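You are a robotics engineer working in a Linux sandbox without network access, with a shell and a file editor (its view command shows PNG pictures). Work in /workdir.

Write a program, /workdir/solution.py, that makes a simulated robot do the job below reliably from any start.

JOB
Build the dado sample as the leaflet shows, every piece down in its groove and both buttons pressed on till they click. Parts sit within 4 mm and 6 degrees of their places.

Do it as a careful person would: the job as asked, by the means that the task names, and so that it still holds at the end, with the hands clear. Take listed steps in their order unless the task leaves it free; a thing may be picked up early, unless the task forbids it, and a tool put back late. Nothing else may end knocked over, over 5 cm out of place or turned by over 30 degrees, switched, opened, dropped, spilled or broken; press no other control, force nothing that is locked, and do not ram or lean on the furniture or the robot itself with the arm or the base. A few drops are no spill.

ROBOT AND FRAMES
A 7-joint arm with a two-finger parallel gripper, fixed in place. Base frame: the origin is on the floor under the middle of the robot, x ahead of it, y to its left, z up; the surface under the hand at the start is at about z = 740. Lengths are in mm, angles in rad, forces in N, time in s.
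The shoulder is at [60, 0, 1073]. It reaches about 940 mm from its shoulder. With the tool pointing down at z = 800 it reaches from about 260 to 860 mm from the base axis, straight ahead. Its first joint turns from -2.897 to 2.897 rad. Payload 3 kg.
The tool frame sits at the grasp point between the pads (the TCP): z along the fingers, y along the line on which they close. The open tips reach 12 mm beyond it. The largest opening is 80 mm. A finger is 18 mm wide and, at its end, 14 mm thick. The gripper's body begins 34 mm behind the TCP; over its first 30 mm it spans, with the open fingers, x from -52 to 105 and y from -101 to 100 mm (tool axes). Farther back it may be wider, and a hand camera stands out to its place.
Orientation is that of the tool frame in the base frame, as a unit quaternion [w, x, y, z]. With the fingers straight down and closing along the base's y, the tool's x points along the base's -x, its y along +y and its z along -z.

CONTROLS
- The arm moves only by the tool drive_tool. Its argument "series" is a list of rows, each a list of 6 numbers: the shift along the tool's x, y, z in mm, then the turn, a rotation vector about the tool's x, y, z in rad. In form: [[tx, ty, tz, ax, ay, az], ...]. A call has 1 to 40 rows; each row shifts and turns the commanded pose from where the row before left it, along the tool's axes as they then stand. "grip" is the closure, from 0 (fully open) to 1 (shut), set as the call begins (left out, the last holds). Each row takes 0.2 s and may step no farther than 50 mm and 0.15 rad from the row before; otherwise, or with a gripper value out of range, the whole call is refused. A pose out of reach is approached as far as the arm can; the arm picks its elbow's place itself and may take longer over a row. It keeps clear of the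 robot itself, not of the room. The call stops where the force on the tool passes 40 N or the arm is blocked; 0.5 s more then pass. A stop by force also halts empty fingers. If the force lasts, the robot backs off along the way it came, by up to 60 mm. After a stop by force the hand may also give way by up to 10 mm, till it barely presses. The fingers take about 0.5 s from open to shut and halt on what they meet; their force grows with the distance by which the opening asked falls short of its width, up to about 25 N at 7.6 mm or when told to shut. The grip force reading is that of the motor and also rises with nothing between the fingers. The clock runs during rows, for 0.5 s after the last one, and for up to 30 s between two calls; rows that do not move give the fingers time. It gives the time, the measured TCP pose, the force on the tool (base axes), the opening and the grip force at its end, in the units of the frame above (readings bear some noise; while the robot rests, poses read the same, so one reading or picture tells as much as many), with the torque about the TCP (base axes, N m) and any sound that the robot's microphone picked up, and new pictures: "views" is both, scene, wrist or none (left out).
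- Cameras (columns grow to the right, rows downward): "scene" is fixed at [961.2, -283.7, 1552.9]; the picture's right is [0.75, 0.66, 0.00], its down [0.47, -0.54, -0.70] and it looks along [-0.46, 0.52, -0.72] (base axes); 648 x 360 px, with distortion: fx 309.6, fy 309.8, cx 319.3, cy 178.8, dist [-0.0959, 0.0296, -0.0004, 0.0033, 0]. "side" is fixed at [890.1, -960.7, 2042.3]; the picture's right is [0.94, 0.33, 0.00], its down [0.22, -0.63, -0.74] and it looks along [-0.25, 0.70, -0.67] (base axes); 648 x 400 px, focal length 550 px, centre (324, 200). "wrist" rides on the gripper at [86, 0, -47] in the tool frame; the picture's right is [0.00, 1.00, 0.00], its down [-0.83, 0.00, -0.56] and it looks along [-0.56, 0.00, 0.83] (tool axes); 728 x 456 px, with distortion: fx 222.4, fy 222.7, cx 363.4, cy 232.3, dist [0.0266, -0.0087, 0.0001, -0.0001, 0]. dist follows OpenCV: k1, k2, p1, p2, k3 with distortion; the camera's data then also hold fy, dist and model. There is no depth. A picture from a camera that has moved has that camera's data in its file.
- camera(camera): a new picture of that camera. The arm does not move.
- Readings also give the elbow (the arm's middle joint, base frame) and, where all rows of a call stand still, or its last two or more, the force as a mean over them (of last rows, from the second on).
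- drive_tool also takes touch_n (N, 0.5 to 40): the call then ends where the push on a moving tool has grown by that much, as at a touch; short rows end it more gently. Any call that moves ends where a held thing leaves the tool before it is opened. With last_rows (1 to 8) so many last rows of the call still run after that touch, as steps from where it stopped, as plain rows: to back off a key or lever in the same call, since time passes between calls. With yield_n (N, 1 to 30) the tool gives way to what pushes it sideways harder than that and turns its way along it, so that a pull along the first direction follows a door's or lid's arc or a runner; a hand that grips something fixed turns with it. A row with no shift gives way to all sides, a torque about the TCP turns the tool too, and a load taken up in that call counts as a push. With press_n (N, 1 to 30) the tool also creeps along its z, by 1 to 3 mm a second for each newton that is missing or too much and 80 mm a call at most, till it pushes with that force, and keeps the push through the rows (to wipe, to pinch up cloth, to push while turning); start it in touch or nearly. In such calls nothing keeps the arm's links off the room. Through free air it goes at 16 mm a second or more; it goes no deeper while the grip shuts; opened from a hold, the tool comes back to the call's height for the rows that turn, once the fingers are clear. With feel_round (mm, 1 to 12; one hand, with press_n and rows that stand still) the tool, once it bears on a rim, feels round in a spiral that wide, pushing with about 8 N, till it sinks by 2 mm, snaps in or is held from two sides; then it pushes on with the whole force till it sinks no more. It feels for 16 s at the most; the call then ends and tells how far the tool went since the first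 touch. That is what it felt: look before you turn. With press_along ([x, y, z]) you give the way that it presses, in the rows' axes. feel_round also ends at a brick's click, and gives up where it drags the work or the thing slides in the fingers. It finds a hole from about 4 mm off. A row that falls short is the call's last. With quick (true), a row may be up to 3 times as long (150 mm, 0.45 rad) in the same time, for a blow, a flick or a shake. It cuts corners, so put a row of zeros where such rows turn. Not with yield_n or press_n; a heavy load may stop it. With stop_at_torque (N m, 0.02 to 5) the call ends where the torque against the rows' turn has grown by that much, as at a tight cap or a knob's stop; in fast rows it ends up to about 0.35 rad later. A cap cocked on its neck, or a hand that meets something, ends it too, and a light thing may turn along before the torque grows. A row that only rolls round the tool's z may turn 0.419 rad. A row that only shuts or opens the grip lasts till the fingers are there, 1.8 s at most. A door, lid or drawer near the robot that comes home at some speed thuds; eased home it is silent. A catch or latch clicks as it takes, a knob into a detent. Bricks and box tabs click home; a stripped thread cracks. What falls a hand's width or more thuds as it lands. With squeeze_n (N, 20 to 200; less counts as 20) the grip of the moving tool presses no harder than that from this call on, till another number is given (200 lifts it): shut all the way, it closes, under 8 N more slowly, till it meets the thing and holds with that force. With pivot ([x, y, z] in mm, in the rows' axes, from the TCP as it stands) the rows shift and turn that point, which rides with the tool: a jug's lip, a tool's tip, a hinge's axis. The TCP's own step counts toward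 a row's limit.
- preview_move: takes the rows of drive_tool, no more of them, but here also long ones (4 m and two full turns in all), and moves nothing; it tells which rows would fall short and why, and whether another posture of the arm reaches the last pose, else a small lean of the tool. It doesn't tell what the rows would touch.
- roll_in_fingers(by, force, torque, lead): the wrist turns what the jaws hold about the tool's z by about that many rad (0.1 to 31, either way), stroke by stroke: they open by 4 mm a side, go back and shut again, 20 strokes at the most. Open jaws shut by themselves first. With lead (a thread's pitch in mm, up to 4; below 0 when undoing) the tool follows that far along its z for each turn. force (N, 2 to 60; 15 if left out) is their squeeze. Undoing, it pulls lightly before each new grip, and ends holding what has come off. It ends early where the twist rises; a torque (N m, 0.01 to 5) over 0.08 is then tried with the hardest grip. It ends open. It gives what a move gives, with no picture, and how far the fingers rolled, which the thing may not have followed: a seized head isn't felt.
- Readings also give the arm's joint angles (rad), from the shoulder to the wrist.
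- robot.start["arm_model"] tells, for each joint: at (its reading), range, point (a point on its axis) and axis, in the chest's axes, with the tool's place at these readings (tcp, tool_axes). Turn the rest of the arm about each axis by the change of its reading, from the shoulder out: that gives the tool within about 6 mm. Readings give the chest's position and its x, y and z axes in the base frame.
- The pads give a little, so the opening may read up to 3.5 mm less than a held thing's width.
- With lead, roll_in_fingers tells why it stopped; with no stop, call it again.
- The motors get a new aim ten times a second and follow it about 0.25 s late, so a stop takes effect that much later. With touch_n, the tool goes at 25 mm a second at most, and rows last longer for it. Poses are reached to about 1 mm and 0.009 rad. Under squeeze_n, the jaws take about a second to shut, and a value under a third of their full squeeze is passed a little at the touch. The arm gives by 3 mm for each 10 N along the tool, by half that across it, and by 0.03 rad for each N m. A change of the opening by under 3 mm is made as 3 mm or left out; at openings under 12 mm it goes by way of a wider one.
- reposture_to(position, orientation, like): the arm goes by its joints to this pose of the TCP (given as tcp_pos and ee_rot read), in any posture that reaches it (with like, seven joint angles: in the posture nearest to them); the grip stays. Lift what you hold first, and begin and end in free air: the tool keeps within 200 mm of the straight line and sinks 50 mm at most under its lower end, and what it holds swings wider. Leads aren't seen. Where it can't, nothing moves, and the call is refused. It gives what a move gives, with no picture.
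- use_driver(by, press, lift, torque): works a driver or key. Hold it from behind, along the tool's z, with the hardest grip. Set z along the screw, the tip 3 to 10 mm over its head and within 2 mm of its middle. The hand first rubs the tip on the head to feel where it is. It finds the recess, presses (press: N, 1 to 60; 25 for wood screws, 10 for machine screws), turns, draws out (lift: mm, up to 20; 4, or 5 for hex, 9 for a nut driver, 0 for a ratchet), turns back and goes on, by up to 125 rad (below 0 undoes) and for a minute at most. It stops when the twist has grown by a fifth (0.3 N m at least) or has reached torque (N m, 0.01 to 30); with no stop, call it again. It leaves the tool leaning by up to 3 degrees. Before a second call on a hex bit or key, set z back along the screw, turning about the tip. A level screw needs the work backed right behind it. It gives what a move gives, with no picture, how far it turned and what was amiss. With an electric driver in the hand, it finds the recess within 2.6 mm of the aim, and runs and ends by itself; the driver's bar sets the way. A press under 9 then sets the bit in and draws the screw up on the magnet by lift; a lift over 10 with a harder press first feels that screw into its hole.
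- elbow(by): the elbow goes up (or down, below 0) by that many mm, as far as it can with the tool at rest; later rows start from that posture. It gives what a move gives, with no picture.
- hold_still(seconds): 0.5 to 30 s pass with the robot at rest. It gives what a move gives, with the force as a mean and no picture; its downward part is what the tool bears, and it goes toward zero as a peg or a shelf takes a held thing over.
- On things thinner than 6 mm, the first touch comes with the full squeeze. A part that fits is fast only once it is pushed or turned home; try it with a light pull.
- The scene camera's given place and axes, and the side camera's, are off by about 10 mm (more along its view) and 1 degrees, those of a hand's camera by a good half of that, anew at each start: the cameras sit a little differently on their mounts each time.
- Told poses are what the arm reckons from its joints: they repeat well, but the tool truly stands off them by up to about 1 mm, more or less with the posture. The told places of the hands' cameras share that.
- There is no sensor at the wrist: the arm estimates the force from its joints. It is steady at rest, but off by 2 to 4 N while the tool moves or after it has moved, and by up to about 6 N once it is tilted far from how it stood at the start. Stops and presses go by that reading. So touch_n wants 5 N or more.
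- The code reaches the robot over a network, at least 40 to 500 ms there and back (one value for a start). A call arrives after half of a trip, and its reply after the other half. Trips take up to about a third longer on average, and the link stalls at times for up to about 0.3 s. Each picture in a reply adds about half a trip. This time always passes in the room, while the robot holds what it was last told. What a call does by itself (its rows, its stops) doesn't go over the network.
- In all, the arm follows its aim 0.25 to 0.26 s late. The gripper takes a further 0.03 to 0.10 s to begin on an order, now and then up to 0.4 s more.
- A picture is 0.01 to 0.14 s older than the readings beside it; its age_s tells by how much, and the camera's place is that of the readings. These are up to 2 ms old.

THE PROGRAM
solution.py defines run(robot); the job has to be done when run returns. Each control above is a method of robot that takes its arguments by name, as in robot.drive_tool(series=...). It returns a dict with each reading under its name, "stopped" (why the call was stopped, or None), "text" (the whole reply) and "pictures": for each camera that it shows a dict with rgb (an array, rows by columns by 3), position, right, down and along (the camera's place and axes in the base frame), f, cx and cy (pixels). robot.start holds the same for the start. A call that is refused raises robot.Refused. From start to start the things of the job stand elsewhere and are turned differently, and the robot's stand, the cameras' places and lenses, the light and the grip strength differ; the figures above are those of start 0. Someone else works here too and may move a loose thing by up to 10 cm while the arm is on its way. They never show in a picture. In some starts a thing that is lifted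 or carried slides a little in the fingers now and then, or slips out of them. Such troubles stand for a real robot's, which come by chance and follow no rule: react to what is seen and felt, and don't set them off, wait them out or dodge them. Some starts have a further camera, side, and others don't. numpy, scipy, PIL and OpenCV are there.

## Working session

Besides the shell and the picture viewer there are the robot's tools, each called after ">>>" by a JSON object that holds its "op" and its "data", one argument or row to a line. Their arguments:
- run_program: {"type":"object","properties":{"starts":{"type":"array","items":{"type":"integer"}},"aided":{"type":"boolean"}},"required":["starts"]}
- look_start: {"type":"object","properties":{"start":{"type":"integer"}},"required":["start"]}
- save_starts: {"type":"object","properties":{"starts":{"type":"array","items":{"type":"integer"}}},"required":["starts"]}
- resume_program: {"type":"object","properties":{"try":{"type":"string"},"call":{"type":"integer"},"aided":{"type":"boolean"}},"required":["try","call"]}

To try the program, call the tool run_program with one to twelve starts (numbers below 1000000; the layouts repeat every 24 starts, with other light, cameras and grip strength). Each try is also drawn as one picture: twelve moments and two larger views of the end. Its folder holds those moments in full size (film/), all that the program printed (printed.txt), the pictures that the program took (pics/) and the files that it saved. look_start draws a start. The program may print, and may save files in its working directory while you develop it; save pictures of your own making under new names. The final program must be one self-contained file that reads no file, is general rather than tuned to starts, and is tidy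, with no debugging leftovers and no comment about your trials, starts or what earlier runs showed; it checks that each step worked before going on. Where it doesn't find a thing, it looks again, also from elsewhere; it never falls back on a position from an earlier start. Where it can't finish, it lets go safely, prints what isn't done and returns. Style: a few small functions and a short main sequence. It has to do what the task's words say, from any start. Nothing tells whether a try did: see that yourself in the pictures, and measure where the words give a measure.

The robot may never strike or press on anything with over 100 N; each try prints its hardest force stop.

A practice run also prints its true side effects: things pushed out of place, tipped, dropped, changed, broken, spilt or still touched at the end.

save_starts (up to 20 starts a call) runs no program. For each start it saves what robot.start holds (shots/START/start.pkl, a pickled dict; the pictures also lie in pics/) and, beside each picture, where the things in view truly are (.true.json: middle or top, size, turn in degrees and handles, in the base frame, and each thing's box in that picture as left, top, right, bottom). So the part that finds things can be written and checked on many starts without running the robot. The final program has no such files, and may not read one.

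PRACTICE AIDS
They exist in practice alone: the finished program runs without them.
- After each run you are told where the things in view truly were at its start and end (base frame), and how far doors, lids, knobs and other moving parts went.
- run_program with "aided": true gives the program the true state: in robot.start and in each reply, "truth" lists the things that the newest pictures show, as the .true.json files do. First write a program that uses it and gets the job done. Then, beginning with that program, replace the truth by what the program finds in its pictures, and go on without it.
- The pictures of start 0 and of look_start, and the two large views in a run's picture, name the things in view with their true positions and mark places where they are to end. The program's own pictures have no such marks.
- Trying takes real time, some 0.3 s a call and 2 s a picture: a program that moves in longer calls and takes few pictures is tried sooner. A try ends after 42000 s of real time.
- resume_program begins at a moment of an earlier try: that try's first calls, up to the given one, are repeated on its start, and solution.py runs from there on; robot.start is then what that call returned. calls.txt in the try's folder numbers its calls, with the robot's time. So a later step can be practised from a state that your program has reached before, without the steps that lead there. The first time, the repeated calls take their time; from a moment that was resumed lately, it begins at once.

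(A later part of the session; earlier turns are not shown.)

```bash
cd /workdir; cat src/j_work.py src/k_main.py
```

```text
# ---------------------------------------------------------------- looking round

SURVEY = [(0, -90, 6, 90), (-360, -80, 18, 90), (-340, -20, 7, 0), (-100, -80, 16, -90), (130, -20, 32, 90),
          (340, -20, 7, 180), (360, -80, 18, 90)]  # x and y of what is looked at, the camera's lean and its bearing
OTHER_VIEWS = sorted(itertools.product((0, 15, -15, 30), (0, 30, -30, 60, -60, 100, -100, 140, -140, 180), (0, 50, 100, 180)),
                     key=lambda change: np.abs(change) @ (2, 1, 0.7))
STORE = {SKIRTING: -92, SHOE: -136, TOP_RAIL: -184, CHAIR_RAIL: -238.5}
UNSEEN = Boxes.of([(*TABLE_SPAN[:4], 0, 260)])


class Trouble(Exception):
    """Something didn't go as planned."""


def demand(condition, complaint):
    if not condition:
        raise Trouble(complaint)


def bearing_of(way):
    return np.degrees(np.arctan2(way[1], way[0]))


class Scout:
    """Takes the hand's camera round and keeps the bench's account of things true."""

    def __init__(self, robot):
        self.arm, self.held, self.grasp = Arm(robot), None, None
        pictures = [Picture(data, self.arm.pose, 80) for data in robot.start["pictures"].values()]
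        self.bench = Bench(spot_board(pictures)[0], pictures)

    def hazards(self):
        """All that stands about, with much, little and no room round each loose part in case it has been moved."""
        loose = [apply(part.pose, part.kind.shape.corners) for part in self.bench.loose(self.held)]
        return [Boxes.join([self.bench.boxes(self.held),
                            Boxes.of([np.c_[corners.min(0) - (room, room, 0), corners.max(0) + (room, room, 0)] for corners in loose if room])])
                for room in (90, 30, 0)]

    def aim(self, target, lean, bearing, distance, hazards, hiders=NOTHING):
        """Points the camera at a target from about that side, or from as near to that as the arm can get."""
        arm = self.arm
        for boxes, (tip, turn, further) in itertools.product((hiders, NOTHING), OTHER_VIEWS):
            tool = arm.looking(target, lean + tip, bearing + turn, distance + further)
            hand = hand_boxes(80).at(tool)
            if min(hand.gap(hazards[0]), hand.gap(ROBOT_FOOT)) < 25 or boxes.hides(apply(tool, arm.camera[:3, 3]), target[None])[0]:
                continue
            if arm.joints.strain(arm.joints.posture(tool)) < 0.7 and arm.travel(tool, hazards):
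                return True
        return False

    def survey(self, turn=0):
        """Pictures of the whole table from well above it."""
        kit = self.bench.kit
        hazards = [UNSEEN.at(kit).grown(-less) for less in (0, 70)] + self.hazards() * bool(self.bench.parts)
        self.arm.grip(80)
        pictures = [self.arm.picture() for x, y, lean, bearing in SURVEY
                    if self.aim(apply(kit, (x, y, 0)), lean, bearing + turn + bearing_of(kit[:3, 0]), 430, hazards)]
        demand(len(pictures) > 2, "the arm can't get round the table")
        return pictures

    def find_kit(self):
        """Finds the board, and from its edges how the camera really sits. Gives the pictures that this took."""
        for turn in (0, 25, -25):
            pictures = self.survey(turn)
            rough = spot_board(pictures)[0]
            mount, kit, merit = max((calibrate(pictures, rough @ frame(y * Y)) for y in (-15, 0, 15)), key=lambda fit: fit[2])
            self.bench = Bench(kit, pictures)
            LOG(self, 'kit', None, None, len(pictures), '%.2f' % merit, delta(np.eye(4), mount), delta(rough, kit))
            if merit > 0.2:
                self.arm.mount = mount
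                for picture in pictures:
                    picture.pose = picture.pose @ mount
                return pictures
        raise Trouble("the board isn't to be seen")

    def take_stock(self):
        """Finds the leaflet and the parts, long ones first, and has a closer look at those that don't show well."""
        pictures, doubtful = self.find_kit(), []
        bench = self.bench
        bench.parts = [Part(BEADBOARD, bench.kit @ frame((x, y, 0))) for x in (-RACK_X, RACK_X) for y in RACK_YS]
        for kind in (LEAFLET, CHAIR_RAIL, SKIRTING, TOP_RAIL, SHOE, POST, POST, PLINTH, PLINTH, BUTTON, BUTTON):
            part = Part(kind, bench.kit @ frame(STORE[kind] * Y) if kind in STORE else None)
            (sure, part.pose), part.pictures = search(bench, part, pictures, bench.spots(kind), 4), pictures
            bench.parts.append(part)
            if sure < LIKELY + 0.3 and kind is not LEAFLET:
                doubtful.append(part)
            LOG(self, 'stock', None, part, '%.1f' % sure, where(self, kind, part.pose))
        LOG(self, 'survey', pictures, None)
        self.locate_all(doubtful)

    def locate_all(self, parts):
        """Parts that aren't found now are looked for again when they are needed."""
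        for part in parts:
            try:
                self.locate(part)
            except Trouble as trouble:
                print("Going on:", trouble)

    def check(self, parts, pictures):
        """Locates those of the parts that these pictures don't show where they are thought to be."""
        self.locate_all([part for part in parts if part.pose is None
                         or judged(self.bench, part, part.pose, Clues(self.bench, part, pictures))[0] < LIKELY])

    def look(self, near_base=False):
        """A picture whose place has been set right by the kit's edges in it, and the tool's place with it."""
        picture, bench = self.arm.picture(), self.bench
        if self.held:
            self.held.pose = picture.tool @ self.grasp
        self.arm.drift = bench.register(picture, near_base, self.held)
        picture.move(self.arm.drift)
        if self.held:
            self.held.pose = picture.tool @ self.grasp
        return picture

    def locate(self, part):
        """Finds the part from close by and from three sides, looking further afield if it has gone."""
        bench, distance = self.bench, 150 + 0.35 * part.kind.shape.size.max()
        self.arm.grip(80)
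        for turn in (0, 25, -25, 40):
            if part.pose is None:
                seek(bench, part, self.survey(turn))
                LOG(self, 'sought', None, part, '%.1f' % bench.sure, where(self, part.kind, part.pose))
            thought, was, spots = part.pose, part.middle, bench.spots(part.kind)
            part.pictures = [self.look() for side in (-70, 0, 70)
                             if self.aim(was, 25, bearing_of(was) + side + turn, distance, self.hazards(), bench.boxes(part))]
            near = spots[np.linalg.norm((spots - was)[:, :2], axis=1) < 170]
            sure, part.pose = search(bench, part, part.pictures, near, 3) if part.pictures else (0, part.pose)
            LOG(self, 'locate', part.pictures, part, '%.1f' % sure, where(self, part.kind, part.pose), 'moved %.1f' % np.linalg.norm(part.middle - was))
            unmoved = turn == 0 and not part.kind.round and part.kind.same(part.pose, thought)
            if sure < LIKELY - 0.3 * unmoved:
                part.pose = None
            elif np.linalg.norm(part.middle - was) < 40:
                part.pose, part.checked = part.kind.unrolled(part.pose), part.checked + 1
                return
        raise Trouble(f"a {part.kind.name} isn't to be found")

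    def make_sure(self, part):
        """Locates a part that is lost, or that looks much the same either way up and hasn't been seen from close by."""
        if part.pose is None or part.kind in (PLINTH, CHAIR_RAIL, BUTTON) and not part.checked:
            self.locate(part)

    def look_at_held(self, near_base, slack=0.35):
        """Finds how the part sits between the pads. False if it doesn't show."""
        picture, part = self.look(near_base), self.held
        merit, pose = in_hand(self.bench, part, picture, slack)
        change = delta(np.eye(4), inv(picture.tool) @ pose @ inv(self.grasp))  # DEV
        if merit > 0.22:
            part.pose, self.grasp = pose, inv(picture.tool) @ pose
        LOG(self, 'held', picture, part, '%.2f' % merit, change, self.bench.note, 'base %.2f' % self.bench.merit, delta(np.eye(4), self.bench.own), delta(picture.tool, self.arm.told))
        return merit > 0.22

    def find_base(self):
        """Looks whether the base is still where it was."""
        bench = self.bench
        for distance in (420, 260):
            if self.aim(apply(bench.base, 30 * Z), 25, bearing_of(bench.base[:3, 1]), distance, self.hazards()):
                self.look(True)
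                LOG(self, 'base', None, None, '%.2f' % bench.merit, delta(bench.kit, bench.base))


# ---------------------------------------------------------------- the work

PECKS = [(0.5 * k ** 0.5 * np.sin(2.4 * k), 0.5 * k ** 0.5 * np.cos(2.4 * k), 0) for k in (0, *range(2, 18))]  # a sunflower


def squared(grasp, planned):
    """The part's pose in the hand once the pads have centred it and laid it flat."""
    off = grasp @ inv(planned)
    return frame(off[:3, 3] * (1, 0, 1), rotvec(off) * Y) @ planned


class Builder(Scout):
    """Moves the parts."""

    def go(self, tool):
        load = self.held.kind.shape.bulk.at(self.grasp) if self.held else NOTHING
        hazards = self.hazards() + [self.bench.boxes(self.held).grown(-10)]
        demand(self.arm.travel(tool, hazards, load), self.arm.reply["stopped"] or "there is no way for the arm")

    def lower(self, by, force=6):
        """Goes straight down, till something is touched at the latest."""
        steps = between(self.arm.pose, shifted(self.arm.pose, -by * Z), 1.5)
        self.arm.drive(steps[:4] + steps[4:-7:3] + steps[4:][-7:], touch_n=force)
        self.check_hold()

    def check_hold(self):
        demand(not self.held or self.arm.opening > self.held.kind.shape.size.min() - 4, "a part has left the fingers")

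    def clearance(self, part, tool):
        """How far the tool has to be raised for the fingers to be well above the part."""
        return max(45, part.boxes.corners()[:, 2].max() + 20 - finger_boxes(40).at(tool).corners()[:, 2].min())

    def hover(self, part, move):
        """Goes over the part and looks again. False if it isn't as the move takes it to be."""
        planned, tool = part.pose, part.pose @ move.like @ move.hold.tool
        self.go(shifted(tool, self.clearance(part, tool) * Z))
        picture = self.look()
        _, pose = fitted(self.bench, part, planned, [*part.pictures, picture], (6, 4, 3, 2, 1.5))
        near = shown(part.kind.shape, pose, [picture], self.bench.boxes(part))
        LOG(self, 'hover', picture, part, '%.2f %.2f' % (_, near), delta(planned, pose))
        if near < 0.25 / 3 ** part.checked - 0.01:
            self.locate(part)
            return False
        part.pose, part.pictures = pose, [*part.pictures, picture]
        return part.kind.same(pose, planned, 5)

    def pick(self, part, move):
        arm, hold = self.arm, move.hold
        part.pose = part.pose @ move.like
        tool = part.pose @ hold.tool
        part.misses.append(tool)
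        arm.grip(room_for(tool, hold.width, self.bench.boxes(part))[0])
        along_pads = unit(Z - tool[2, 1] * tool[:3, 1])
        arm.settle(shifted(tool, (self.clearance(part, tool) - 12) * along_pads), within=0.6)
        arm.drive([*between(arm.pose, tool), tool], touch_n=6)
        LOG(self, 'down', None, part, delta(tool, arm.pose), arm.reply['stopped'], '%.1f' % arm.opening)
        demand(apart(arm.pose, tool)[0] < 2.5, f"the fingers don't get round the {part.kind.name}")
        arm.grip(0)
        LOG(self, 'grip', None, part, delta(tool, arm.pose), '%.1f' % arm.opening, arm.reply['gripper_force'])
        demand(abs(arm.opening - hold.width + 1) < 3.5, f"the fingers have missed the {part.kind.name}")
        part.pictures, part.misses = [], []
        self.held, self.grasp = part, squared(inv(arm.pose) @ part.pose, inv(hold.tool))
        demand(arm.rise(30), f"the {part.kind.name} doesn't come up")

    def underside(self, place):
        """The corners, in the tool's frame, that the held part stands on at that place."""
        corners = self.held.kind.shape.corners
        heights = apply(place, corners)[:, 2]
        return apply(self.grasp, corners[heights < heights.min() + 1])

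    def heights(self, place):
        """How far these corners are above that place."""
        corners = self.underside(place)
        return (apply(self.arm.pose, corners) - apply(place @ inv(self.grasp), corners))[:, 2]

    def come_over(self, place, height, within):
        self.arm.settle(shifted(place, height * Z) @ inv(self.grasp), self.underside(place), within)

    def carry(self, place, height, near_base):
        self.go(shifted(place, height * Z) @ inv(self.grasp))
        self.check_hold()
        shows = self.look_at_held(near_base, 0.8)
        hand = hand_boxes(self.arm.opening).at(place @ inv(self.grasp))
        demand((shows or self.held.kind is BUTTON or not near_base) and hand.gap(self.bench.boxes(self.held)) > -2.5,
               f"the {self.held.kind.name} has slid too far in the fingers")

    def put_down(self, place):
        """Puts the held part on a rest. One where that fails stays among the snags."""
        self.bench.snags.append(self.held.kind.shape.bulk.at(place).grown(15))
        self.carry(place, 25, False)
        self.come_over(place, 10, 0.6)
        self.lower(self.heights(place).min() + 6)
        LOG(self, 'floor', None, self.held, delta(place, self.arm.pose @ self.grasp), bool(self.arm.reply['stopped']))
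        demand(self.heights(place).min() < 9, f"the {self.held.kind.name} doesn't get down to its rest")
        self.bench.snags.pop()
        self.let_go()

    def enter(self, seat, mouth, stop, pecks):
        """Takes the held part through a mouth down to a stop (heights above its seat) by small tries. Gives the one that went."""
        arm, part, base = self.arm, self.held, self.bench
        for peck in pecks:
            height = self.heights(base.base @ seat).min()
            if height < mouth + 6:
                arm.drive([shifted(arm.pose, (mouth + 9 - height) * Z)])
                self.look_at_held(True)
            place = base.base @ seat
            self.lower(self.heights(place).min() - mouth - 4)
            self.come_over(place @ frame(peck), mouth + 2.5, 0.25)
            before = delta(place, arm.pose @ self.grasp)  # DEV
            self.lower(mouth + 2.5 - (stop or -4))
            touched = arm.reply['stopped']  # DEV
            if part.kind.long:
                self.look_at_held(True)
            LOG(self, 'peck', None, part, mouth, np.round(peck[:2], 1), before, '->', delta(place, arm.pose @ self.grasp), '%.1f' % self.heights(place).max(), bool(touched))
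            if self.heights(place).max() < min(stop + 6 if stop else 10, mouth - 2.5):
                return peck
        raise Trouble(f"the {part.kind.name} doesn't go in")

    def insert(self, place, mouths):
        """Carries the held part over its place on the base, takes it down through the mouths above that, and lets go."""
        seat, pecks = inv(self.bench.base) @ place, PECKS
        self.carry(place, mouths[0] + 22, True)
        for mouth, stop in zip(mouths, [mouth + 5 for mouth in mouths[1:]] + [0]):
            went = self.enter(seat, mouth, stop, pecks)
            pecks = sorted(PECKS, key=lambda peck: peck != went)
        lever = (self.arm.pose[:3, 3] - place[:3, 3]) @ place[:3, 0]
        if abs(lever) > 30:  # draws a rail's far end off the groove's rim, should it ride there
            self.arm.drive([shifted(self.arm.pose, np.sign(lever) * by * place[:3, 0] + 0.5 * Z) for by in (1, 2, 2, 0.8, 0.8)])
        self.let_go()

    def let_go(self):
        arm, part = self.arm, self.held
        part.pose, part.checked, self.held = arm.pose @ self.grasp, 0, None
        arm.grip(room_for(arm.pose, arm.opening + 0.5, self.bench.boxes(part))[0])
        arm.rise(self.clearance(part, arm.pose))

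    def shove(self, shove):
        """Slides a part that the fingers can't get round, by pushing it or with the fingertips pressed on it."""
        arm = self.arm
        arm.grip(shove.opening)
        self.go(shifted(shove.tool, 45 * Z))
        self.look()
        arm.settle(shifted(shove.tool, 12 * Z), within=0.6)
        arm.drive(between(arm.pose, shifted(shove.tool, -shove.press * Z), 1), touch_n=6)
        force = dict(press_n=shove.press, press_along=(-arm.pose[2, :3]).tolist()) if shove.press else dict(touch_n=12)
        arm.drive(between(arm.pose, shifted(arm.pose, shove.shift), 2), **force)
        LOG(self, 'shove', None, None, shove.press, shove.shift, delta(shove.tool, arm.pose), arm.reply['stopped'])
        arm.drive([shifted(arm.pose, 4 * (Z if shove.press else -unit(shove.shift)))])
        arm.rise(50)

    def rake(self, stroke):
        """Slides a part that is beyond the hand's reach with the far end of the held rail, and puts the rail down."""
        arm = self.arm
        self.carry(stroke.place, 25, False)
        self.come_over(stroke.place, 0, 1)
        LOG(self, 'set', self.look(), self.held, delta(stroke.place, arm.pose @ self.grasp), arm.reply['stopped'])
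        arm.drive(between(arm.pose, shifted(arm.pose, stroke.shift), 4), touch_n=12)
        LOG(self, 'rake', self.look(), self.held, stroke.shift, delta(stroke.place, arm.pose @ self.grasp), arm.reply['stopped'])
        arm.drive([shifted(arm.pose, -8 * unit(stroke.shift))])
        self.check_hold()
        self.set_down()

    def slide(self, part, planner, goals, rests):
        """Shifts a part that can't be taken where it lies, and finds it again."""
        slide = planner.first_shove(goals, rests) or next((
            stroke for stroke in planner.strokes(goals, rests)
            if self.take(stroke.rake, [(stroke.place, 0)], pinned=(part,), holds=[stroke.hold])), None)
        demand(slide, f"there is no way to take the {part.kind.name}")
        if self.held:
            self.rake(slide)
        else:
            self.shove(slide)
        part.pose = shifted(part.pose, 0.8 * slide.shift)
        self.locate(part)

    def park(self, part, keep_clear=NOTHING, pinned=()):
        """Puts a part aside, the same way up, and outside the room before the base if it can. False if there is no way."""
        self.make_sure(part)
        rests = [(rest, cost + extra) for room, extra in ((WORK_ROOM.at(self.bench.kit), 0), (NOTHING, 8))
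                 for rest, cost in rests_for(self.bench, part, Boxes.join([keep_clear, room])) if rest[2, :3] @ part.pose[2, :3] > 0.8]
        move = self.take(part, rests, 0, keep_clear, pinned)
        if move:
            self.put_down(move.place)
        return bool(move)

    def take(self, part, goals, mouth=0, keep_clear=NOTHING, pinned=(), holds=()):
        """Picks a part up so that it can go to one of the goals, and gives that move.

        It goes by way of rests if need be, and moves aside what is in the way, but for the pinned.
        """
        bench, stuck = self.bench, []
        for _ in range(14):
            self.make_sure(part)
            planner = Planner(self.arm.joints, bench, part, bench.loose(part, *pinned, *stuck), mouth, holds)
            rests = rests_for(bench, part, keep_clear)
            move = planner.first_move(part.pose, goals, rests)
            LOG(self, 'plan', None, part, move and plan_words(self, part, move))
            if not move and pinned:
                return None
            if not move and not part.checked:
                self.locate(part)
            elif not move:
                self.slide(part, planner, goals, rests)
            elif move.blockers:
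                if not self.park(move.blockers[0], Boxes.join([keep_clear, move.room.grown(15)]), (*pinned, part)):
                    stuck.append(move.blockers[0])
            elif self.hover(part, move):
                self.pick(part, move)
                if move.last:
                    return move
                self.put_down(move.place)
        raise Trouble(f"the {part.kind.name} doesn't get to its place")

    def remote(self, part):
        """Whether a small part lies where the work will bar the way to it, or a button at arm's length."""
        return part.pose is not None and (part.kind in (PLINTH, BUTTON) and BEHIND.at(self.bench.kit).hides(TABLE_Z * Z, part.middle[None])[0]
                                          or part.kind is BUTTON and np.linalg.norm(part.middle[:2]) > 820)

    def fetch(self, part):
        """Brings such a part to the front before the work begins."""
        for _ in range(3):
            if self.remote(part):
                try:
                    self.park(part)
                except Trouble as trouble:
                    print("Trying again:", trouble)
                    self.recover()

    def set_down(self):
        """Puts the held part on a rest, or else on whatever is under it."""
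        arm, part = self.arm, self.held
        for _ in range(3):
            if self.held and arm.opening > 5:
                arm.rise(30)
                planner = Planner(arm.joints, self.bench, part, holds=[Hold(inv(self.grasp), arm.opening, 0)])
                rest = planner.best_rest(rests_for(self.bench, part))
                with contextlib.suppress(Trouble):
                    demand(rest is not None, "there is no rest")
                    self.put_down(rest)
        if self.held and arm.opening > 5:
            arm.drive(between(arm.pose, shifted(arm.pose, -400 * Z)), touch_n=6)
            self.let_go()

    def recover(self):
        """Gets the hand free after some trouble, and finds what it has lost."""
        self.set_down()
        lost, self.held = self.held, None
        self.arm.grip(max(self.arm.opening, 20))
        self.arm.rise(60)
        if lost:
            self.seek_dropped(lost)

    def seek_dropped(self, part):
        """Finds where a part has landed, looking first under the hand, and whatever it has knocked away."""
        bench, part.pose, part.checked = self.bench, self.arm.pose @ self.grasp, 0
        floor = ground(bench.boxes(part), part.middle[None])[0]
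        part.pose = shifted(part.pose, (floor - part.boxes.corners()[:, 2].min()) * Z)
        near = [other for other in bench.loose(part) if other.boxes.gap(part.boxes, 130) < 130]
        self.locate_all([part])
        self.check(near, part.pictures)

    def stand_up(self, button):
        """Turns a button that lies on its head or its side onto its foot."""
        for _ in range(5):
            if not button.checked:
                self.locate(button)
            if button.pose[2, 2] > 0.8:
                return
            self.put_down(self.take(button, next_faces(self.bench, button)).place)
        raise Trouble("a button won't stand up")

    def press(self, home, clicks):
        """Presses a button on with the shut fingers, harder each time, till there has been one more click."""
        arm, top = self.arm, apply(home, BUTTON.shape.size[2] * Z)
        tools = [tips_at(top, turned(Z, bearing_of(home[:3, 0]) + yaw) @ turned(Y, 180 + lean), 0)
                 for yaw in range(0, 360, 90) for lean in (0, 12, -12, 24, -24)]
        tool = min(tools, key=lambda T: arm.joints.strain(arm.joints.posture(shifted(T, 45 * Z))) + 40 * T[2, 2] + apart(T, arm.pose)[1] / 200)
        arm.grip(0)
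        self.go(shifted(tool, 25 * Z))
        for force in (15, 26, 40):
            if arm.clicks == clicks:
                arm.settle(shifted(tool, 10 * Z), within=0.6)
                arm.drive(between(arm.pose, shifted(tool, -29 * Z), 1.1), touch_n=force)
                LOG(self, 'press', None, None, force, delta(tool, arm.pose), arm.reply['ft_force'], arm.reply.get('heard'))
                arm.rise(12)
        arm.rise(45)
        demand(arm.clicks > clicks, "a button doesn't click")

    def sits(self, part, home):
        """Whether the part is seen to be down in its place, rather than riding on a rim with one end or both."""
        bench, shape = self.bench, part.kind.shape
        for side in (None, 0, 35, -35)[int(part.kind.long):]:
            if side is not None:
                self.aim(part.middle, 50, bearing_of(bench.base[:3, 1]) + side, 150 + shape.size[0] / 5, self.hazards())
            picture, hiders, fits = self.look(True), bench.boxes(part), []
            for up, tip, roll in [(0, 0, 0), (4, 1, 0), (4, -1, 0), (8, 0, 0)] + [(2.5, 0, 0.37), (2.5, 0, -0.37)] * (part.kind is SHOE):
                pose = home @ frame(up * Z, (roll, tip * 8 / max(shape.size[0], 200), 0))
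                pose = align([(shape, pose)], [picture], hiders, frame(part.middle), [0.7] * 3 + [0.01] * 3, (5, 4, 3, 2, 1.5)) @ pose
                fits.append((shown(shape, pose, [picture], hiders) - 0.004 * up, pose))
            merit, pose = max(fits, key=lambda fit: fit[0])
            LOG(self, 'after', picture, part, side, '%.2f' % merit, delta(home, pose), *('%.2f' % fit[0] for fit in fits), 'base %.2f' % bench.merit, delta(bench.kit, bench.base))
            if merit > 0.3 and part.kind.down_in(pose, home):
                return True
        return False

    def fit(self, kind, foot, mouths):
        """One step of the leaflet."""
        bench, clicks = self.bench, self.arm.clicks

        def home():
            return bench.base @ frame(foot)
        part = min((p for p in bench.parts if p.kind is kind and not p.seated),
                   key=lambda p: 1e4 if p.pose is None else np.linalg.norm(p.middle - home()[:3, 3]))
        for attempt in range(9):
            try:
                if attempt in (3, 6):
                    self.check([p for p in bench.parts if p.kind is not LEAFLET and not p.seated], self.survey())
                if attempt:
                    self.find_base()
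                    self.locate(part)
                if not attempt or not kind.down_in(part.pose, home() @ frame(2.5 * (kind is BUTTON) * Z)):
                    if kind is BUTTON:
                        self.stand_up(part)
                    self.insert(self.take(part, [(home() @ like, 0) for like in kind.alike], mouths[0]).place, mouths)
                    demand(kind is BUTTON or self.sits(part, min((home() @ like for like in kind.alike), key=lambda T: apart(T, part.pose)[1])),
                           f"the {kind.name} doesn't sit in its place")
                if kind is BUTTON:
                    self.press(home(), clicks)
                part.pose, part.seated = home(), True
                return
            except Trouble as trouble:
                print("Trying again:", trouble)
                self.recover()
        raise Trouble(f"the {kind.name} can't be fitted")


def run(robot):
    builder, to_do = Builder(robot), list(STEPS)
    try:
        builder.take_stock()
        for part in builder.bench.parts:
            builder.fetch(part)
        while to_do:
            builder.fit(*to_do[0])
            to_do.pop(0)
        print("The sample is built and both buttons have clicked.")
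    except Exception as trouble:
        print(f"Giving up, as {trouble}. Not fitted:", ", ".join(kind.name for kind, _, _ in to_do))
        __import__('traceback').print_exc(limit=-4, file=__import__('sys').stdout)  # DEV
        builder.set_down()
    builder.arm.rise(80)
    builder.arm.grip(80)
```

```bash
cd /workdir; cat src/h_bench.py
```

```text
# ---------------------------------------------------------------- what is on the table

LIKELY, SURE = 1.5, 2.2


def lattice(span, pitch):
    """A level grid of points over (x0, x1, y0, y1)."""
    x, y = np.meshgrid(np.arange(span[0], span[1], pitch), np.arange(span[2], span[3], pitch))
    return np.stack([x, y, 0.0 * x], -1)


class Part:
    """A part and its pose, the pictures that show it there, how often it was found there, and tool poses that missed it."""

    def __init__(self, kind, pose=None):
        self.kind, self.pose, self.seated, self.pictures, self.checked, self.misses = kind, pose, False, [], 0, []

    @property
    def body(self):
        return self.kind.shape, self.pose

    @property
    def middle(self):
        return apply(self.pose, self.kind.shape.middle)

    @property
    def boxes(self):
        return self.kind.shape.bulk.at(self.pose).grown(6 * (self.kind is LEAFLET))


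class Bench:
    """The kit, the leaflet and the parts, as far as they have been found, and snags: room where something was in the way."""

    def __init__(self, kit, pictures):
        self.kit, self.base, self.parts, self.snags = kit, kit, [], []
        board = apply(kit, lattice(BOARD_SPAN, 20).reshape(-1, 3))
        colours = np.concatenate([sample(p.smooth, px[seen]) for p in pictures for px, seen in [p.project(board)]])
        self.board_colour = np.median(colours[colours.sum(1) > np.median(colours.sum(1))], 0)

    def loose(self, *but):
        return [p for p in self.parts if p.pose is not None and p.kind is not LEAFLET and not p.seated and p not in but]

    def solids(self, *but):
        """Colours and boxes of all that is known."""
        fixed = [("blue", Boxes.of([TABLE_SPAN])), ("board", BOARD.solid), ("wood", FITTINGS.bulk.take(FITTINGS.bulk.c[:, 2] > 0))]
        return [(colour, boxes.at(self.kit)) for colour, boxes in fixed] + [("wood", BASE.solid.at(self.base))] + [
            (p.kind.colour, p.boxes) for p in self.parts if p not in but and p.pose is not None]

    def boxes(self, *but):
        return Boxes.join(boxes for _, boxes in self.solids(*but))

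    def register(self, picture, near_base, held):
        """The correction to a picture's place that the kit's edges in it call for.

        The base lies loose: near it, its own edges count most, and it is followed in pictures with nothing held before it.
        """
        seated = [part for part in self.parts if part.seated]
        hiders = Boxes.join([self.boxes(), held.boxes.grown(3) if held else NOTHING])
        view = picture, [(FITTINGS, self.kit)], [(BASE, self.base), *(part.body for part in seated)], hiders
        slack = (1 if held else 2) if near_base else 1e-3
        near = register(*view, 1e-3, (4, 3, 2, 1.5))
        wide = max((register(*view, slack, (*first, 4, 3, 2, 1.5, 1.5)) for first in ((8, 6), (12, 12, 8, 8, 6, 6, 4))), key=lambda fit: fit[0])
        _, common, own = wide if wide[0] > max(0.15, near[0] - 0.02) else near
        self.merit, self.own = _, inv(self.base) @ own @ self.base  # DEV
        if held:
            return inv(common @ own)
        self.base = own @ self.base
        for part in seated:
            part.pose = own @ part.pose
        return inv(common)

    def spots(self, kind):
        """Points over which such a thing may be: the leaflet stands behind the board, and no part under it."""
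        spots = lattice((*TABLE_SPAN[:2], 130, 400) if kind is LEAFLET else (*TABLE_SPAN[:3], 280), 6)
        spots = apply(self.kit, spots.reshape(-1, 3))
        for part in self.parts:
            if part.kind is LEAFLET and kind is not LEAFLET and part.pose is not None:
                x, y, _ = apply(inv(part.pose @ frame(rot=LEAFLET.faces[0].T)), spots).T
                spots = spots[(np.abs(x) > 270) | (y < 0)]
        return spots


def ground(boxes, points):
    """The height of what lies under each point."""
    start, way = boxes.local(points * (1, 1, 0) + 2000 * Z), 1e-9 - boxes.R[:, 2]
    enter, leave = (-start / way - boxes.h / np.abs(way)).max(2), (-start / way + boxes.h / np.abs(way)).min(2)
    return np.where(enter < leave, 2000 - enter, TABLE_Z).max(1)


def ramp(value, zero, one):
    return np.clip((value - zero) / (one - zero), 0, 1)


def colour_classes(picture, board_colour):
    """How much each pixel looks like each colour, judged against the board's so that the light drops out."""
    r, g, b = np.moveaxis(np.log((picture.smooth + 8) / (board_colour + 8)).astype(np.float32), 2, 0)
    cool, light = b - r, (r + g + b) / 3
    green = (g - r - cool / 3) * ramp(picture.smooth[..., 0], 252, 240)  # says nothing where the red is clipped
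    blue = ramp(cool - np.maximum(light, 0), 0.38, 0.48) * ramp(green, 0.2, 0.14)
    pale = ramp(np.abs(green), 0.09, 0.05) * (1 - blue) * ramp(light, -1.4, -1.0)
    return {"blue": blue, "paper": pale, "cream": pale, "white": pale * ramp(cool, 0.1, 0.25) * ramp(light, -0.6, -0.3),
            "green": np.maximum(ramp(green, 0.04, 0.1) * ramp(light, 0.1, -0.2) * (1 - blue),
                                ramp(green, -0.03, 0.04) * ramp(light, -0.8, -1.1)),
            "red": ramp(green, -0.05, -0.1) * ramp(light, -0.2, -0.5)}


def edge_field(picture, mask):
    """Edge strength with the doubled angle of the edge's normal within a mask, spread over a few pixels."""
    dx, dy = (cv2.Sobel(picture.smooth, cv2.CV_32F, *order) / 8 for order in ((1, 0), (0, 1)))
    field = np.dstack([(dx * dx - dy * dy).sum(2), (2 * dx * dy).sum(2)])
    faint = (0.05 * picture.smooth.mean(2) + 3) ** 2
    return cv2.GaussianBlur(field * (mask / (np.linalg.norm(field, axis=2) + faint))[..., None], (0, 0), 1.5)


def straight_edges(picture, mask):
    """The eye and the rays through both ends of each straight edge that lies mostly within the mask."""
    lines = cv2.createLineSegmentDetector().detect(cv2.cvtColor(picture.rgb, cv2.COLOR_RGB2GRAY))[0]
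    ends = np.zeros((1, 2, 2)) if lines is None else lines.reshape(-1, 2, 2).astype(float)
    along = np.einsum("kj,nji->nki", np.linspace((0.9, 0.1), (0.1, 0.9), 7), ends)
    rows = np.concatenate([np.tile(picture.pose[:3, 3], (len(ends), 1, 1)), picture.rays(ends)], 1)
    return rows[sample(mask.astype(np.float32), along).mean(1) > 0.6]


class Clues:
    """What some pictures say for and against a part standing somewhere, beside all that is known."""

    def __init__(self, bench, part, pictures, *ignored):
        self.kind, self.shape, self.pictures, self.views, self.lines = part.kind, part.kind.shape, pictures, [], []
        solids, colour = bench.solids(part, *ignored), part.kind.colour
        for picture in pictures:
            depth, number = picture.render(Boxes.join([boxes for _, boxes in solids] + [picture.blockers]))
            names = np.array([name for name, boxes in solids for _ in boxes.c] + ["?"] * (len(picture.blockers.c) + 1))
            classes, printed = colour_classes(picture, bench.board_colour), (names == "paper")[number // 3]
            alike = np.isin(names, ("?", colour, "wood") + ("board",) * (colour == "cream"))[number // 3]
            merit = np.where(alike, 0.2 + 0.5 * classes["white"] * (colour == "cream"), 1)
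            plain = (ndimage.maximum_filter(number, 4) == ndimage.minimum_filter(number, 4)) & ~printed
            merit = (classes[colour] * (1 + merit) - 1).astype(np.float32)
            self.views.append((picture, depth * ~printed, merit, edge_field(picture, plain)))
            self.lines.append(straight_edges(picture, plain & (number >= 0) & ndimage.maximum_filter(classes[colour] > 0.5, 5)))
        self.rng = np.random.default_rng(len(pictures))
        inside = self.rng.uniform(self.shape.low, self.shape.high, (2000, 3))
        self.inside = inside[self.shape.bulk.depth(inside) < -0.5][:32]
        odds = self.shape.crease * (np.abs(self.shape.ways) @ self.shape.size) ** -0.4
        self.rim = self.rng.choice(len(odds), 90, p=odds / odds.sum())
        self.cage = Shape([np.outer(self.shape.size / 2 + 3, (-1, 1))], pitch=self.shape.size.sum() / 12)

    @staticmethod
    def _in_sight(picture, depth, points):
        px, seen = picture.project(points)
        column, row = np.moveaxis(px.astype(int) * seen[..., None], -1, 0)
        to_eye = picture.pose[:3, 3].astype(points.dtype) - points
        return px, seen & (np.einsum("...i,...i", to_eye, to_eye) < (depth[row, column] + 3) ** 2), to_eye

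    def colour(self, points):
        """From -1 (the wrong colour in all pictures, or in none of them) to 1 for each point."""
        total, count = 0, 0
        for picture, depth, merit, _ in self.views:
            px, seen, _ = self._in_sight(picture, depth, points)
            total, count = total + seen * sample(merit, px), count + seen
        return np.where(count > 0, total / (0.8 * count + 0.2 * len(self.views)), -1)

    def edges(self, R, middles, rim):
        """How well these edge points lie on edges that nothing known accounts for."""
        shape, total, count = self.shape, 0, 0
        offsets, ways, *faces = ((v[rim] @ R.transpose(0, 2, 1)).astype(np.float32) for v in (
            shape.points - shape.middle, shape.ways, shape.face_a, shape.face_b))
        points = offsets + middles[:, None].astype(np.float32)
        for picture, depth, _, field in self.views:
            px, seen, to_eye = self._in_sight(picture, depth, points)
            seen &= np.maximum(*(np.einsum("...i,...i", face, to_eye) for face in faces)) > 0
            (u, v), (c, s) = (np.moveaxis(a, 2, 0) for a in (picture.project(points + ways)[0] - px, sample(field, px)))
            total += (seen * (c * (v * v - u * u) - 2 * s * u * v) / (u * u + v * v + 1e-6)).mean(1)
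            count += seen.mean(1)
        return total / (0.8 * count + 0.12 * len(self.views))

    def spill(self, R, middles):
        """How much of the part's colour is left over just outside its outline."""
        cage, spills = self.cage, []
        offsets, *faces = (v @ R.transpose(0, 2, 1) for v in (cage.points, cage.face_a, cage.face_b))
        for picture, depth, merit, _ in self.views:
            px, seen, to_eye = self._in_sight(picture, depth + 20, (offsets + middles[:, None]).astype(np.float32))
            seen &= np.multiply(*(np.einsum("...i,...i", face, to_eye) for face in faces)) < 0
            spills.append((seen * ramp(sample(merit, px), 0.25, 1)).sum(1) / (seen.sum(1) + 1))
        return np.mean(spills, 0)

    def score(self, R, middles, share=1.0):
        """How well the part would fit with these turns and middles, judged by a share of its points."""
        inside = (self.inside[:int(32 * share)] - self.shape.middle) @ R.transpose(0, 2, 1) + middles[:, None]
        score = self.colour(inside.astype(np.float32)).mean(1) + 3 * self.edges(R, middles, self.rim[:int(90 * share)])
        return score - 2 * self.spill(R, middles) if share == 1 and self.kind is not LEAFLET else score


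def yawed(angles, R):
    return Rotation.from_rotvec(np.outer(angles, Z)).as_matrix() @ R


def guesses_by_colour(bench, part, clues, spots, count):
    """Random resting poses (turns and middles) over those spots where the part's colour is seen."""
    faces, under = np.array(part.kind.faces), ground(bench.boxes(part), spots)
    middles = np.concatenate([np.c_[spots[:, :2], under + height] for height in np.abs(faces[:, 2]) @ part.kind.shape.size / 2])
    odds = np.exp(5 * clues.colour(middles))
    drawn = clues.rng.choice(len(middles), count, p=odds / odds.sum())
    return yawed(clues.rng.uniform(0, 2 * np.pi, count), faces[drawn // len(spots)]), middles[drawn]


def some_lines(clues, count):
    """Random straight edges, long ones more often: the eye, the rays through the ends, and a ray somewhere between them."""
    lines = np.concatenate(clues.lines)
    odds = np.linalg.norm(lines[:, 1] - lines[:, 2], axis=1) ** 1.5
    drawn = clues.rng.choice(len(lines), count, p=odds / odds.sum()) if len(lines) else []
    eye, first, last = lines[drawn].transpose(1, 0, 2)
    return eye, first, last, first + (last - first) * clues.rng.uniform(0, 1, (len(eye), 1))


def guesses_by_lines(bench, part, clues, count):
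    """Random poses flat on the board or the table that put one of the part's edges on a straight edge in a picture."""
    shape, rng, (eye, first, last, ray) = part.kind.shape, clues.rng, some_lines(clues, count)
    R, k = rng.choice(part.kind.faces, len(eye)), rng.choice(np.flatnonzero(shape.crease), len(eye))
    way, normal = np.einsum("nij,nj->ni", R, shape.ways[k]), np.cross(first, last)
    yaw = np.arctan2(normal[:, 0], -normal[:, 1]) - np.arctan2(way[:, 1], way[:, 0]) + np.pi * rng.integers(2, size=len(eye))
    R = yawed(np.where(np.abs(way[:, 2]) < 0.9, yaw, rng.uniform(0, 2 * np.pi, len(eye))), R)
    offset = np.einsum("nij,nj->ni", R, shape.points[k] - shape.middle)
    z = bench.kit[2, 3] - BOARD_THICK * rng.integers(2, size=len(eye)) + np.abs(R[:, 2]) @ shape.size / 2
    return R, eye + ray * ((z + offset[:, 2] - eye[:, 2]) / ray[:, 2])[:, None] - offset


def guesses_in_space(part, clues, count):
    """Random poses, tilted any way, that put one of the part's edges on a straight edge that two pictures show."""
    shape, (eye, *ends, ray), (other_eye, first, last, _) = part.kind.shape, some_lines(clues, count), some_lines(clues, count)
    normal = unit(np.cross(first, last))
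    point = eye + ray * ((normal * (other_eye - eye)).sum(1) / ((normal * ray).sum(1) + 1e-9))[:, None]
    way = np.cross(unit(np.cross(*ends)), normal)
    met = (np.cross(first, point - other_eye) * np.cross(point - other_eye, last)).sum(1) > 0
    met &= (np.abs(point[:, 2] - TABLE_Z - 80) < 85) & (np.linalg.norm(way, axis=1) > 0.1) & (part.kind is not LEAFLET)
    k = clues.rng.choice(np.flatnonzero(shape.crease), met.sum())
    own, seen = (np.stack([a, b, np.cross(a, b)], 2) for a in (shape.ways[k], unit(way[met]))
                 for b in [unit(np.cross(a, clues.rng.normal(size=a.shape)))])
    R = seen @ own.transpose(0, 2, 1)
    return R, point[met] - np.einsum("nij,nj->ni", R, shape.points[k] - shape.middle)


def candidates(bench, part, clues, spots):
    """The likeliest poses of a part that rests over one of the spots, bred from random ones."""
    shape, rng, loose = part.kind.shape, clues.rng, part.kind is not LEAFLET  # the leaflet stands on the table, facing the front
    R, middles = map(np.concatenate, zip(guesses_by_colour(bench, part, clues, spots, 12000),
                                         guesses_by_lines(bench, part, clues, 24000), guesses_in_space(part, clues, 400000)))
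    likely = cKDTree(spots[:, :2]).query(middles[:, :2], distance_upper_bound=10)[0] < 10
    likely &= (R[:, :, 0] @ bench.kit[:3, 0] > 0.8) | loose
    R, middles = R[likely][:50000], middles[likely][:50000]
    best = np.argsort(-clues.score(R, middles, 0.2))[:4000]
    R, middles = R[best], middles[best]
    score, size = clues.score(R, middles), shape.size / 2

    def traits():
        return np.c_[middles, 70 * (R[:, :, 2] if part.kind.round else R.reshape(-1, 9))]
    for keep, step in ((300, 4), (200, 3), (150, 3), (100, 2), (80, 2), (60, 1.5), (40, 1), (30, 0.7)):
        parents = np.repeat(fittest(traits(), score, keep, 4), 8)
        turn = rng.normal(0, step / np.sqrt((size ** 2).sum() - size ** 2), (len(parents), 3))
        shift = R[parents] @ rng.normal(0, step * (0.5 + size / 50), (len(parents), 3))[..., None]
        young = R[parents] @ Rotation.from_rotvec(turn).as_matrix(), middles[parents] + shift[..., 0] * (1, 1, 0.6 * loose)
        R, middles = np.concatenate([R, young[0]]), np.concatenate([middles, young[1]])
        score = np.r_[score, clues.score(*young)]
    chosen = dict.fromkeys(fittest(traits(), score, 4, 1) + fittest(middles, score, 3, 1))
    return [frame(middles[k], R[k]) @ frame(-shape.middle) for k in chosen]


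def fittest(middles, score, count, crowd=8):
    """The best, but no more than a crowd of them close together."""
    chosen = []
    for k in np.argsort(-score):
        if (np.abs(middles[chosen] - middles[k]).max(1) < 25).sum() < crowd:
            chosen.append(k)
        if len(chosen) == count:
            break
    return chosen


def levelled(kind, pose, boxes):
    """The nearest pose in which such a part rests flat on the boxes, or down in a rack."""
    shape, up = kind.shape, max((face[2] for face in kind.faces + kind.ends), key=lambda up: up @ pose[2, :3])
    lean, middle = np.cross(pose[:3, :3] @ up, Z), apply(pose, shape.middle)
    lean *= np.arcsin(min(1, np.linalg.norm(lean))) / (np.linalg.norm(lean) + 1e-9)
    flat = frame(middle, lean) @ frame(rot=pose[:3, :3]) @ frame(-shape.middle)
    floor = ground(boxes, middle[None])[0]
    return shifted(flat, Z * min((floor, min(floor, TABLE_Z + BOARD_THICK)) - apply(flat, shape.corners)[:, 2].min(), key=abs))


def shown(shape, pose, pictures, hiders):
    """How well the shape's edges show in the pictures: about 0.2 by chance and 0.6 where it is."""
    weights = support([(shape, pose)], pictures, hiders)
    return weights.sum() / (len(weights) + 30)


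def fitted(bench, part, pose, pictures, reaches):
    """How well the part shows once laid on the pictures' edges, and its pose then: flat, if that does about as well."""
    shape, hiders = part.kind.shape, bench.boxes(part)

    def laid(pose, spread):
        pose = align([(shape, pose)], pictures, hiders, frame(apply(pose, shape.middle)), spread, reaches) @ pose
        return shown(shape, pose, pictures, hiders), pose
    merit, free = laid(pose, (5, 5, 5, 0.1, 0.1, 0.1))
    uneven = np.ptp(ground(hiders, apply(free, shape.corners))) > 1
    flats = [(levelled(part.kind, T, hiders), T) for T in (pose, free)]
    fits = [laid(flat, (5, 5, 0.2, 2e-4, 2e-4, 0.1)) for flat, T in flats if part.kind.same(flat, T, 7, min(60, 515 / shape.size.min()))]
    trust = 0.5 if len(pictures) == 1 else 0.9 if uneven else 0.75
    return max([(trust * merit, free), *fits], key=lambda fit: fit[0])


def ways_round(bench, part, pose, pictures):
    """The best of the fits of the part turned each way in which it fills about the same room; upright, if in doubt."""
    fits = [fitted(bench, part, pose @ flip, pictures, (5, 3, 2, 1.5)) for flip in part.kind.flips]
    return max(fits, key=lambda fit: fit[0] * (1.1 if fit[1][2, 2] > 0.9 else 1))


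def judged(bench, part, pose, clues):
    """How sure it is that the part is near this pose (about 1 for a chance likeness, 3 for the part), and its best pose."""
    shape = part.kind.shape
    slides = np.outer(np.linspace(-0.4, 0.4, 81), shape.size * (shape.size == shape.size.max()))
    pose = fitted(bench, part, pose, clues.pictures, (8, 6, 4, 3, 2))[1]
    scores = clues.score(np.tile(pose[:3, :3], (len(slides), 1, 1)), apply(pose, shape.middle + slides))
    merit, pose = ways_round(bench, part, pose @ frame(slides[scores.argmax()]), clues.pictures)
    others = bench.boxes(part)
    gap = others.depth(apply(pose, shape.corners)).min() if part.kind.round else shape.bulk.at(pose).gap(others)
    return clues.score(pose[None, :3, :3], apply(pose, shape.middle[None]))[0] + 2 * merit + 0.2 * min(0, 2 + gap), pose


def search(bench, part, pictures, spots, rounds):
    """How sure the part's likeliest pose is, and that pose: where it is thought to be, or else over one of the spots."""
    clues = Clues(bench, part, pictures)
    found = [] if part.pose is None else [judged(bench, part, part.pose, clues)]
    for _ in range(rounds):
        if any(sure > SURE for sure, _ in found) or not len(spots):
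            break
        for pose in candidates(bench, part, clues, spots):
            found.append(judged(bench, part, pose, clues))
            spots = spots[np.abs(spots - apply(pose, part.kind.shape.middle))[:, :2].max(1) > 25]
    return max(found, key=lambda one: one[0])


def seek(bench, part, pictures):
    """Searches the whole table for a lost part; if need be, also where a smaller one may have been mistaken for a piece of it."""
    kind, others = part.kind, copy.copy(bench)
    sure, part.pose = search(bench, part, pictures, bench.spots(kind), 5)
    smaller = [p for p in bench.loose() if p.kind.colour == kind.colour and p.kind.shape.size.max() < kind.shape.size.max()]
    if sure < LIKELY and smaller:
        others.parts = [p for p in bench.parts if p not in smaller]
        sure, pose = search(others, part, pictures, bench.spots(kind), 3)
        if sure > SURE:
            part.pose = pose
            for mistaken in [p for p in smaller if p.boxes.gap(part.boxes) < -4]:
                mistaken.pose, mistaken.checked = None, 0
                seek(bench, mistaken, pictures)
    part.pictures = pictures
    bench.sure = sure  # DEV


Fit = namedtuple("Fit", "score level merit pose")  # level: how well those edges show that tell the part's height


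def in_hand(bench, part, picture, slack):
    """How well a held part shows, and its pose: about part.pose, unless it shows clearly better as slid between the pads."""
    shape, tool, hiders = part.kind.shape, picture.tool, bench.boxes(part)
    clues = Clues(bench, part, [picture], *(p for p in bench.parts if p.kind is LEAFLET))

    def laid(pose, slack, first=(8, 6, 4)):
        spread = (slack, 0.2, slack, 0.002, 0.007 * slack + 0.015 * part.kind.long, 0.002)
        pose = align([(shape, pose)], [picture], hiders, tool, spread, (*first, 4, 3, 3, 2, 1.5)) @ pose
        _, weights, _, push = Edges(picture, [(shape, pose)], hiders).measure(np.eye(4), 2.5)
        merit, level = weights.sum() / (len(weights) + 30), weights @ np.abs(push[:, 2]) / (np.abs(push[:, 2]).sum() + 10)
        return Fit(merit + 0.1 * clues.score(pose[None, :3, :3], apply(pose, shape.middle[None]))[0], level, merit, pose)
    in_sight, in_all = (len(Edges(picture, [part.body], boxes).points) for boxes in (hiders, NOTHING))
    if in_sight < 0.6 * in_all:
        bench.note = 'hidden'  # DEV
        return 0, part.pose
    size = clues.rng.choice((0.2, 1, 1), (9000, 1))
    pitch = Rotation.from_rotvec(clues.rng.normal(0, 0.13 * size) * tool[:3, 1]).as_matrix()
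    shift = (clues.rng.normal(0, 5, (9000, 3)) * (1, 0, 1) * clues.rng.permutation(size)) @ tool[:3, :3].T
    R, middles = pitch @ part.pose[:3, :3], pitch @ (part.middle - tool[:3, 3]) + tool[:3, 3] + shift
    likeliest = np.argsort(-clues.score(R, middles, 0.5))[:400]
    likeliest = likeliest[fittest(middles[likeliest] * 10, clues.score(R[likeliest], middles[likeliest]), 8, 2)]
    best = laid(part.pose, slack)
    sunk = max((laid(shifted(part.pose, -by * Z), 0.8, ()) for by in range(2, 22, 2)), key=lambda fit: fit.level + fit.score)
    slid = max((laid(frame(middles[k], R[k]) @ frame(-shape.middle), 2.5) for k in likeliest), key=lambda fit: fit.level + fit.score)
    bench.note = ' '.join('%.2f/%.2f/%.2f' % fit[:3] for fit in (best, sunk, slid)) + ' %.1f ' % (part.pose - sunk.pose)[2, 3] + delta(np.eye(4), inv(tool) @ slid.pose @ inv(part.pose) @ tool)  # DEV
    if sunk.level > best.level + 0.12 and sunk.score > best.score:
        best = sunk
    doubt = 0.12 + np.radians(apart(slid.pose, part.pose)[1]) * (not part.kind.long)  # a short part's pitch hardly shows
    if slid.score > best.score + doubt and slid.level > best.level and slid.merit > 0.32:
        best = slid
    return best.merit, best.pose
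```

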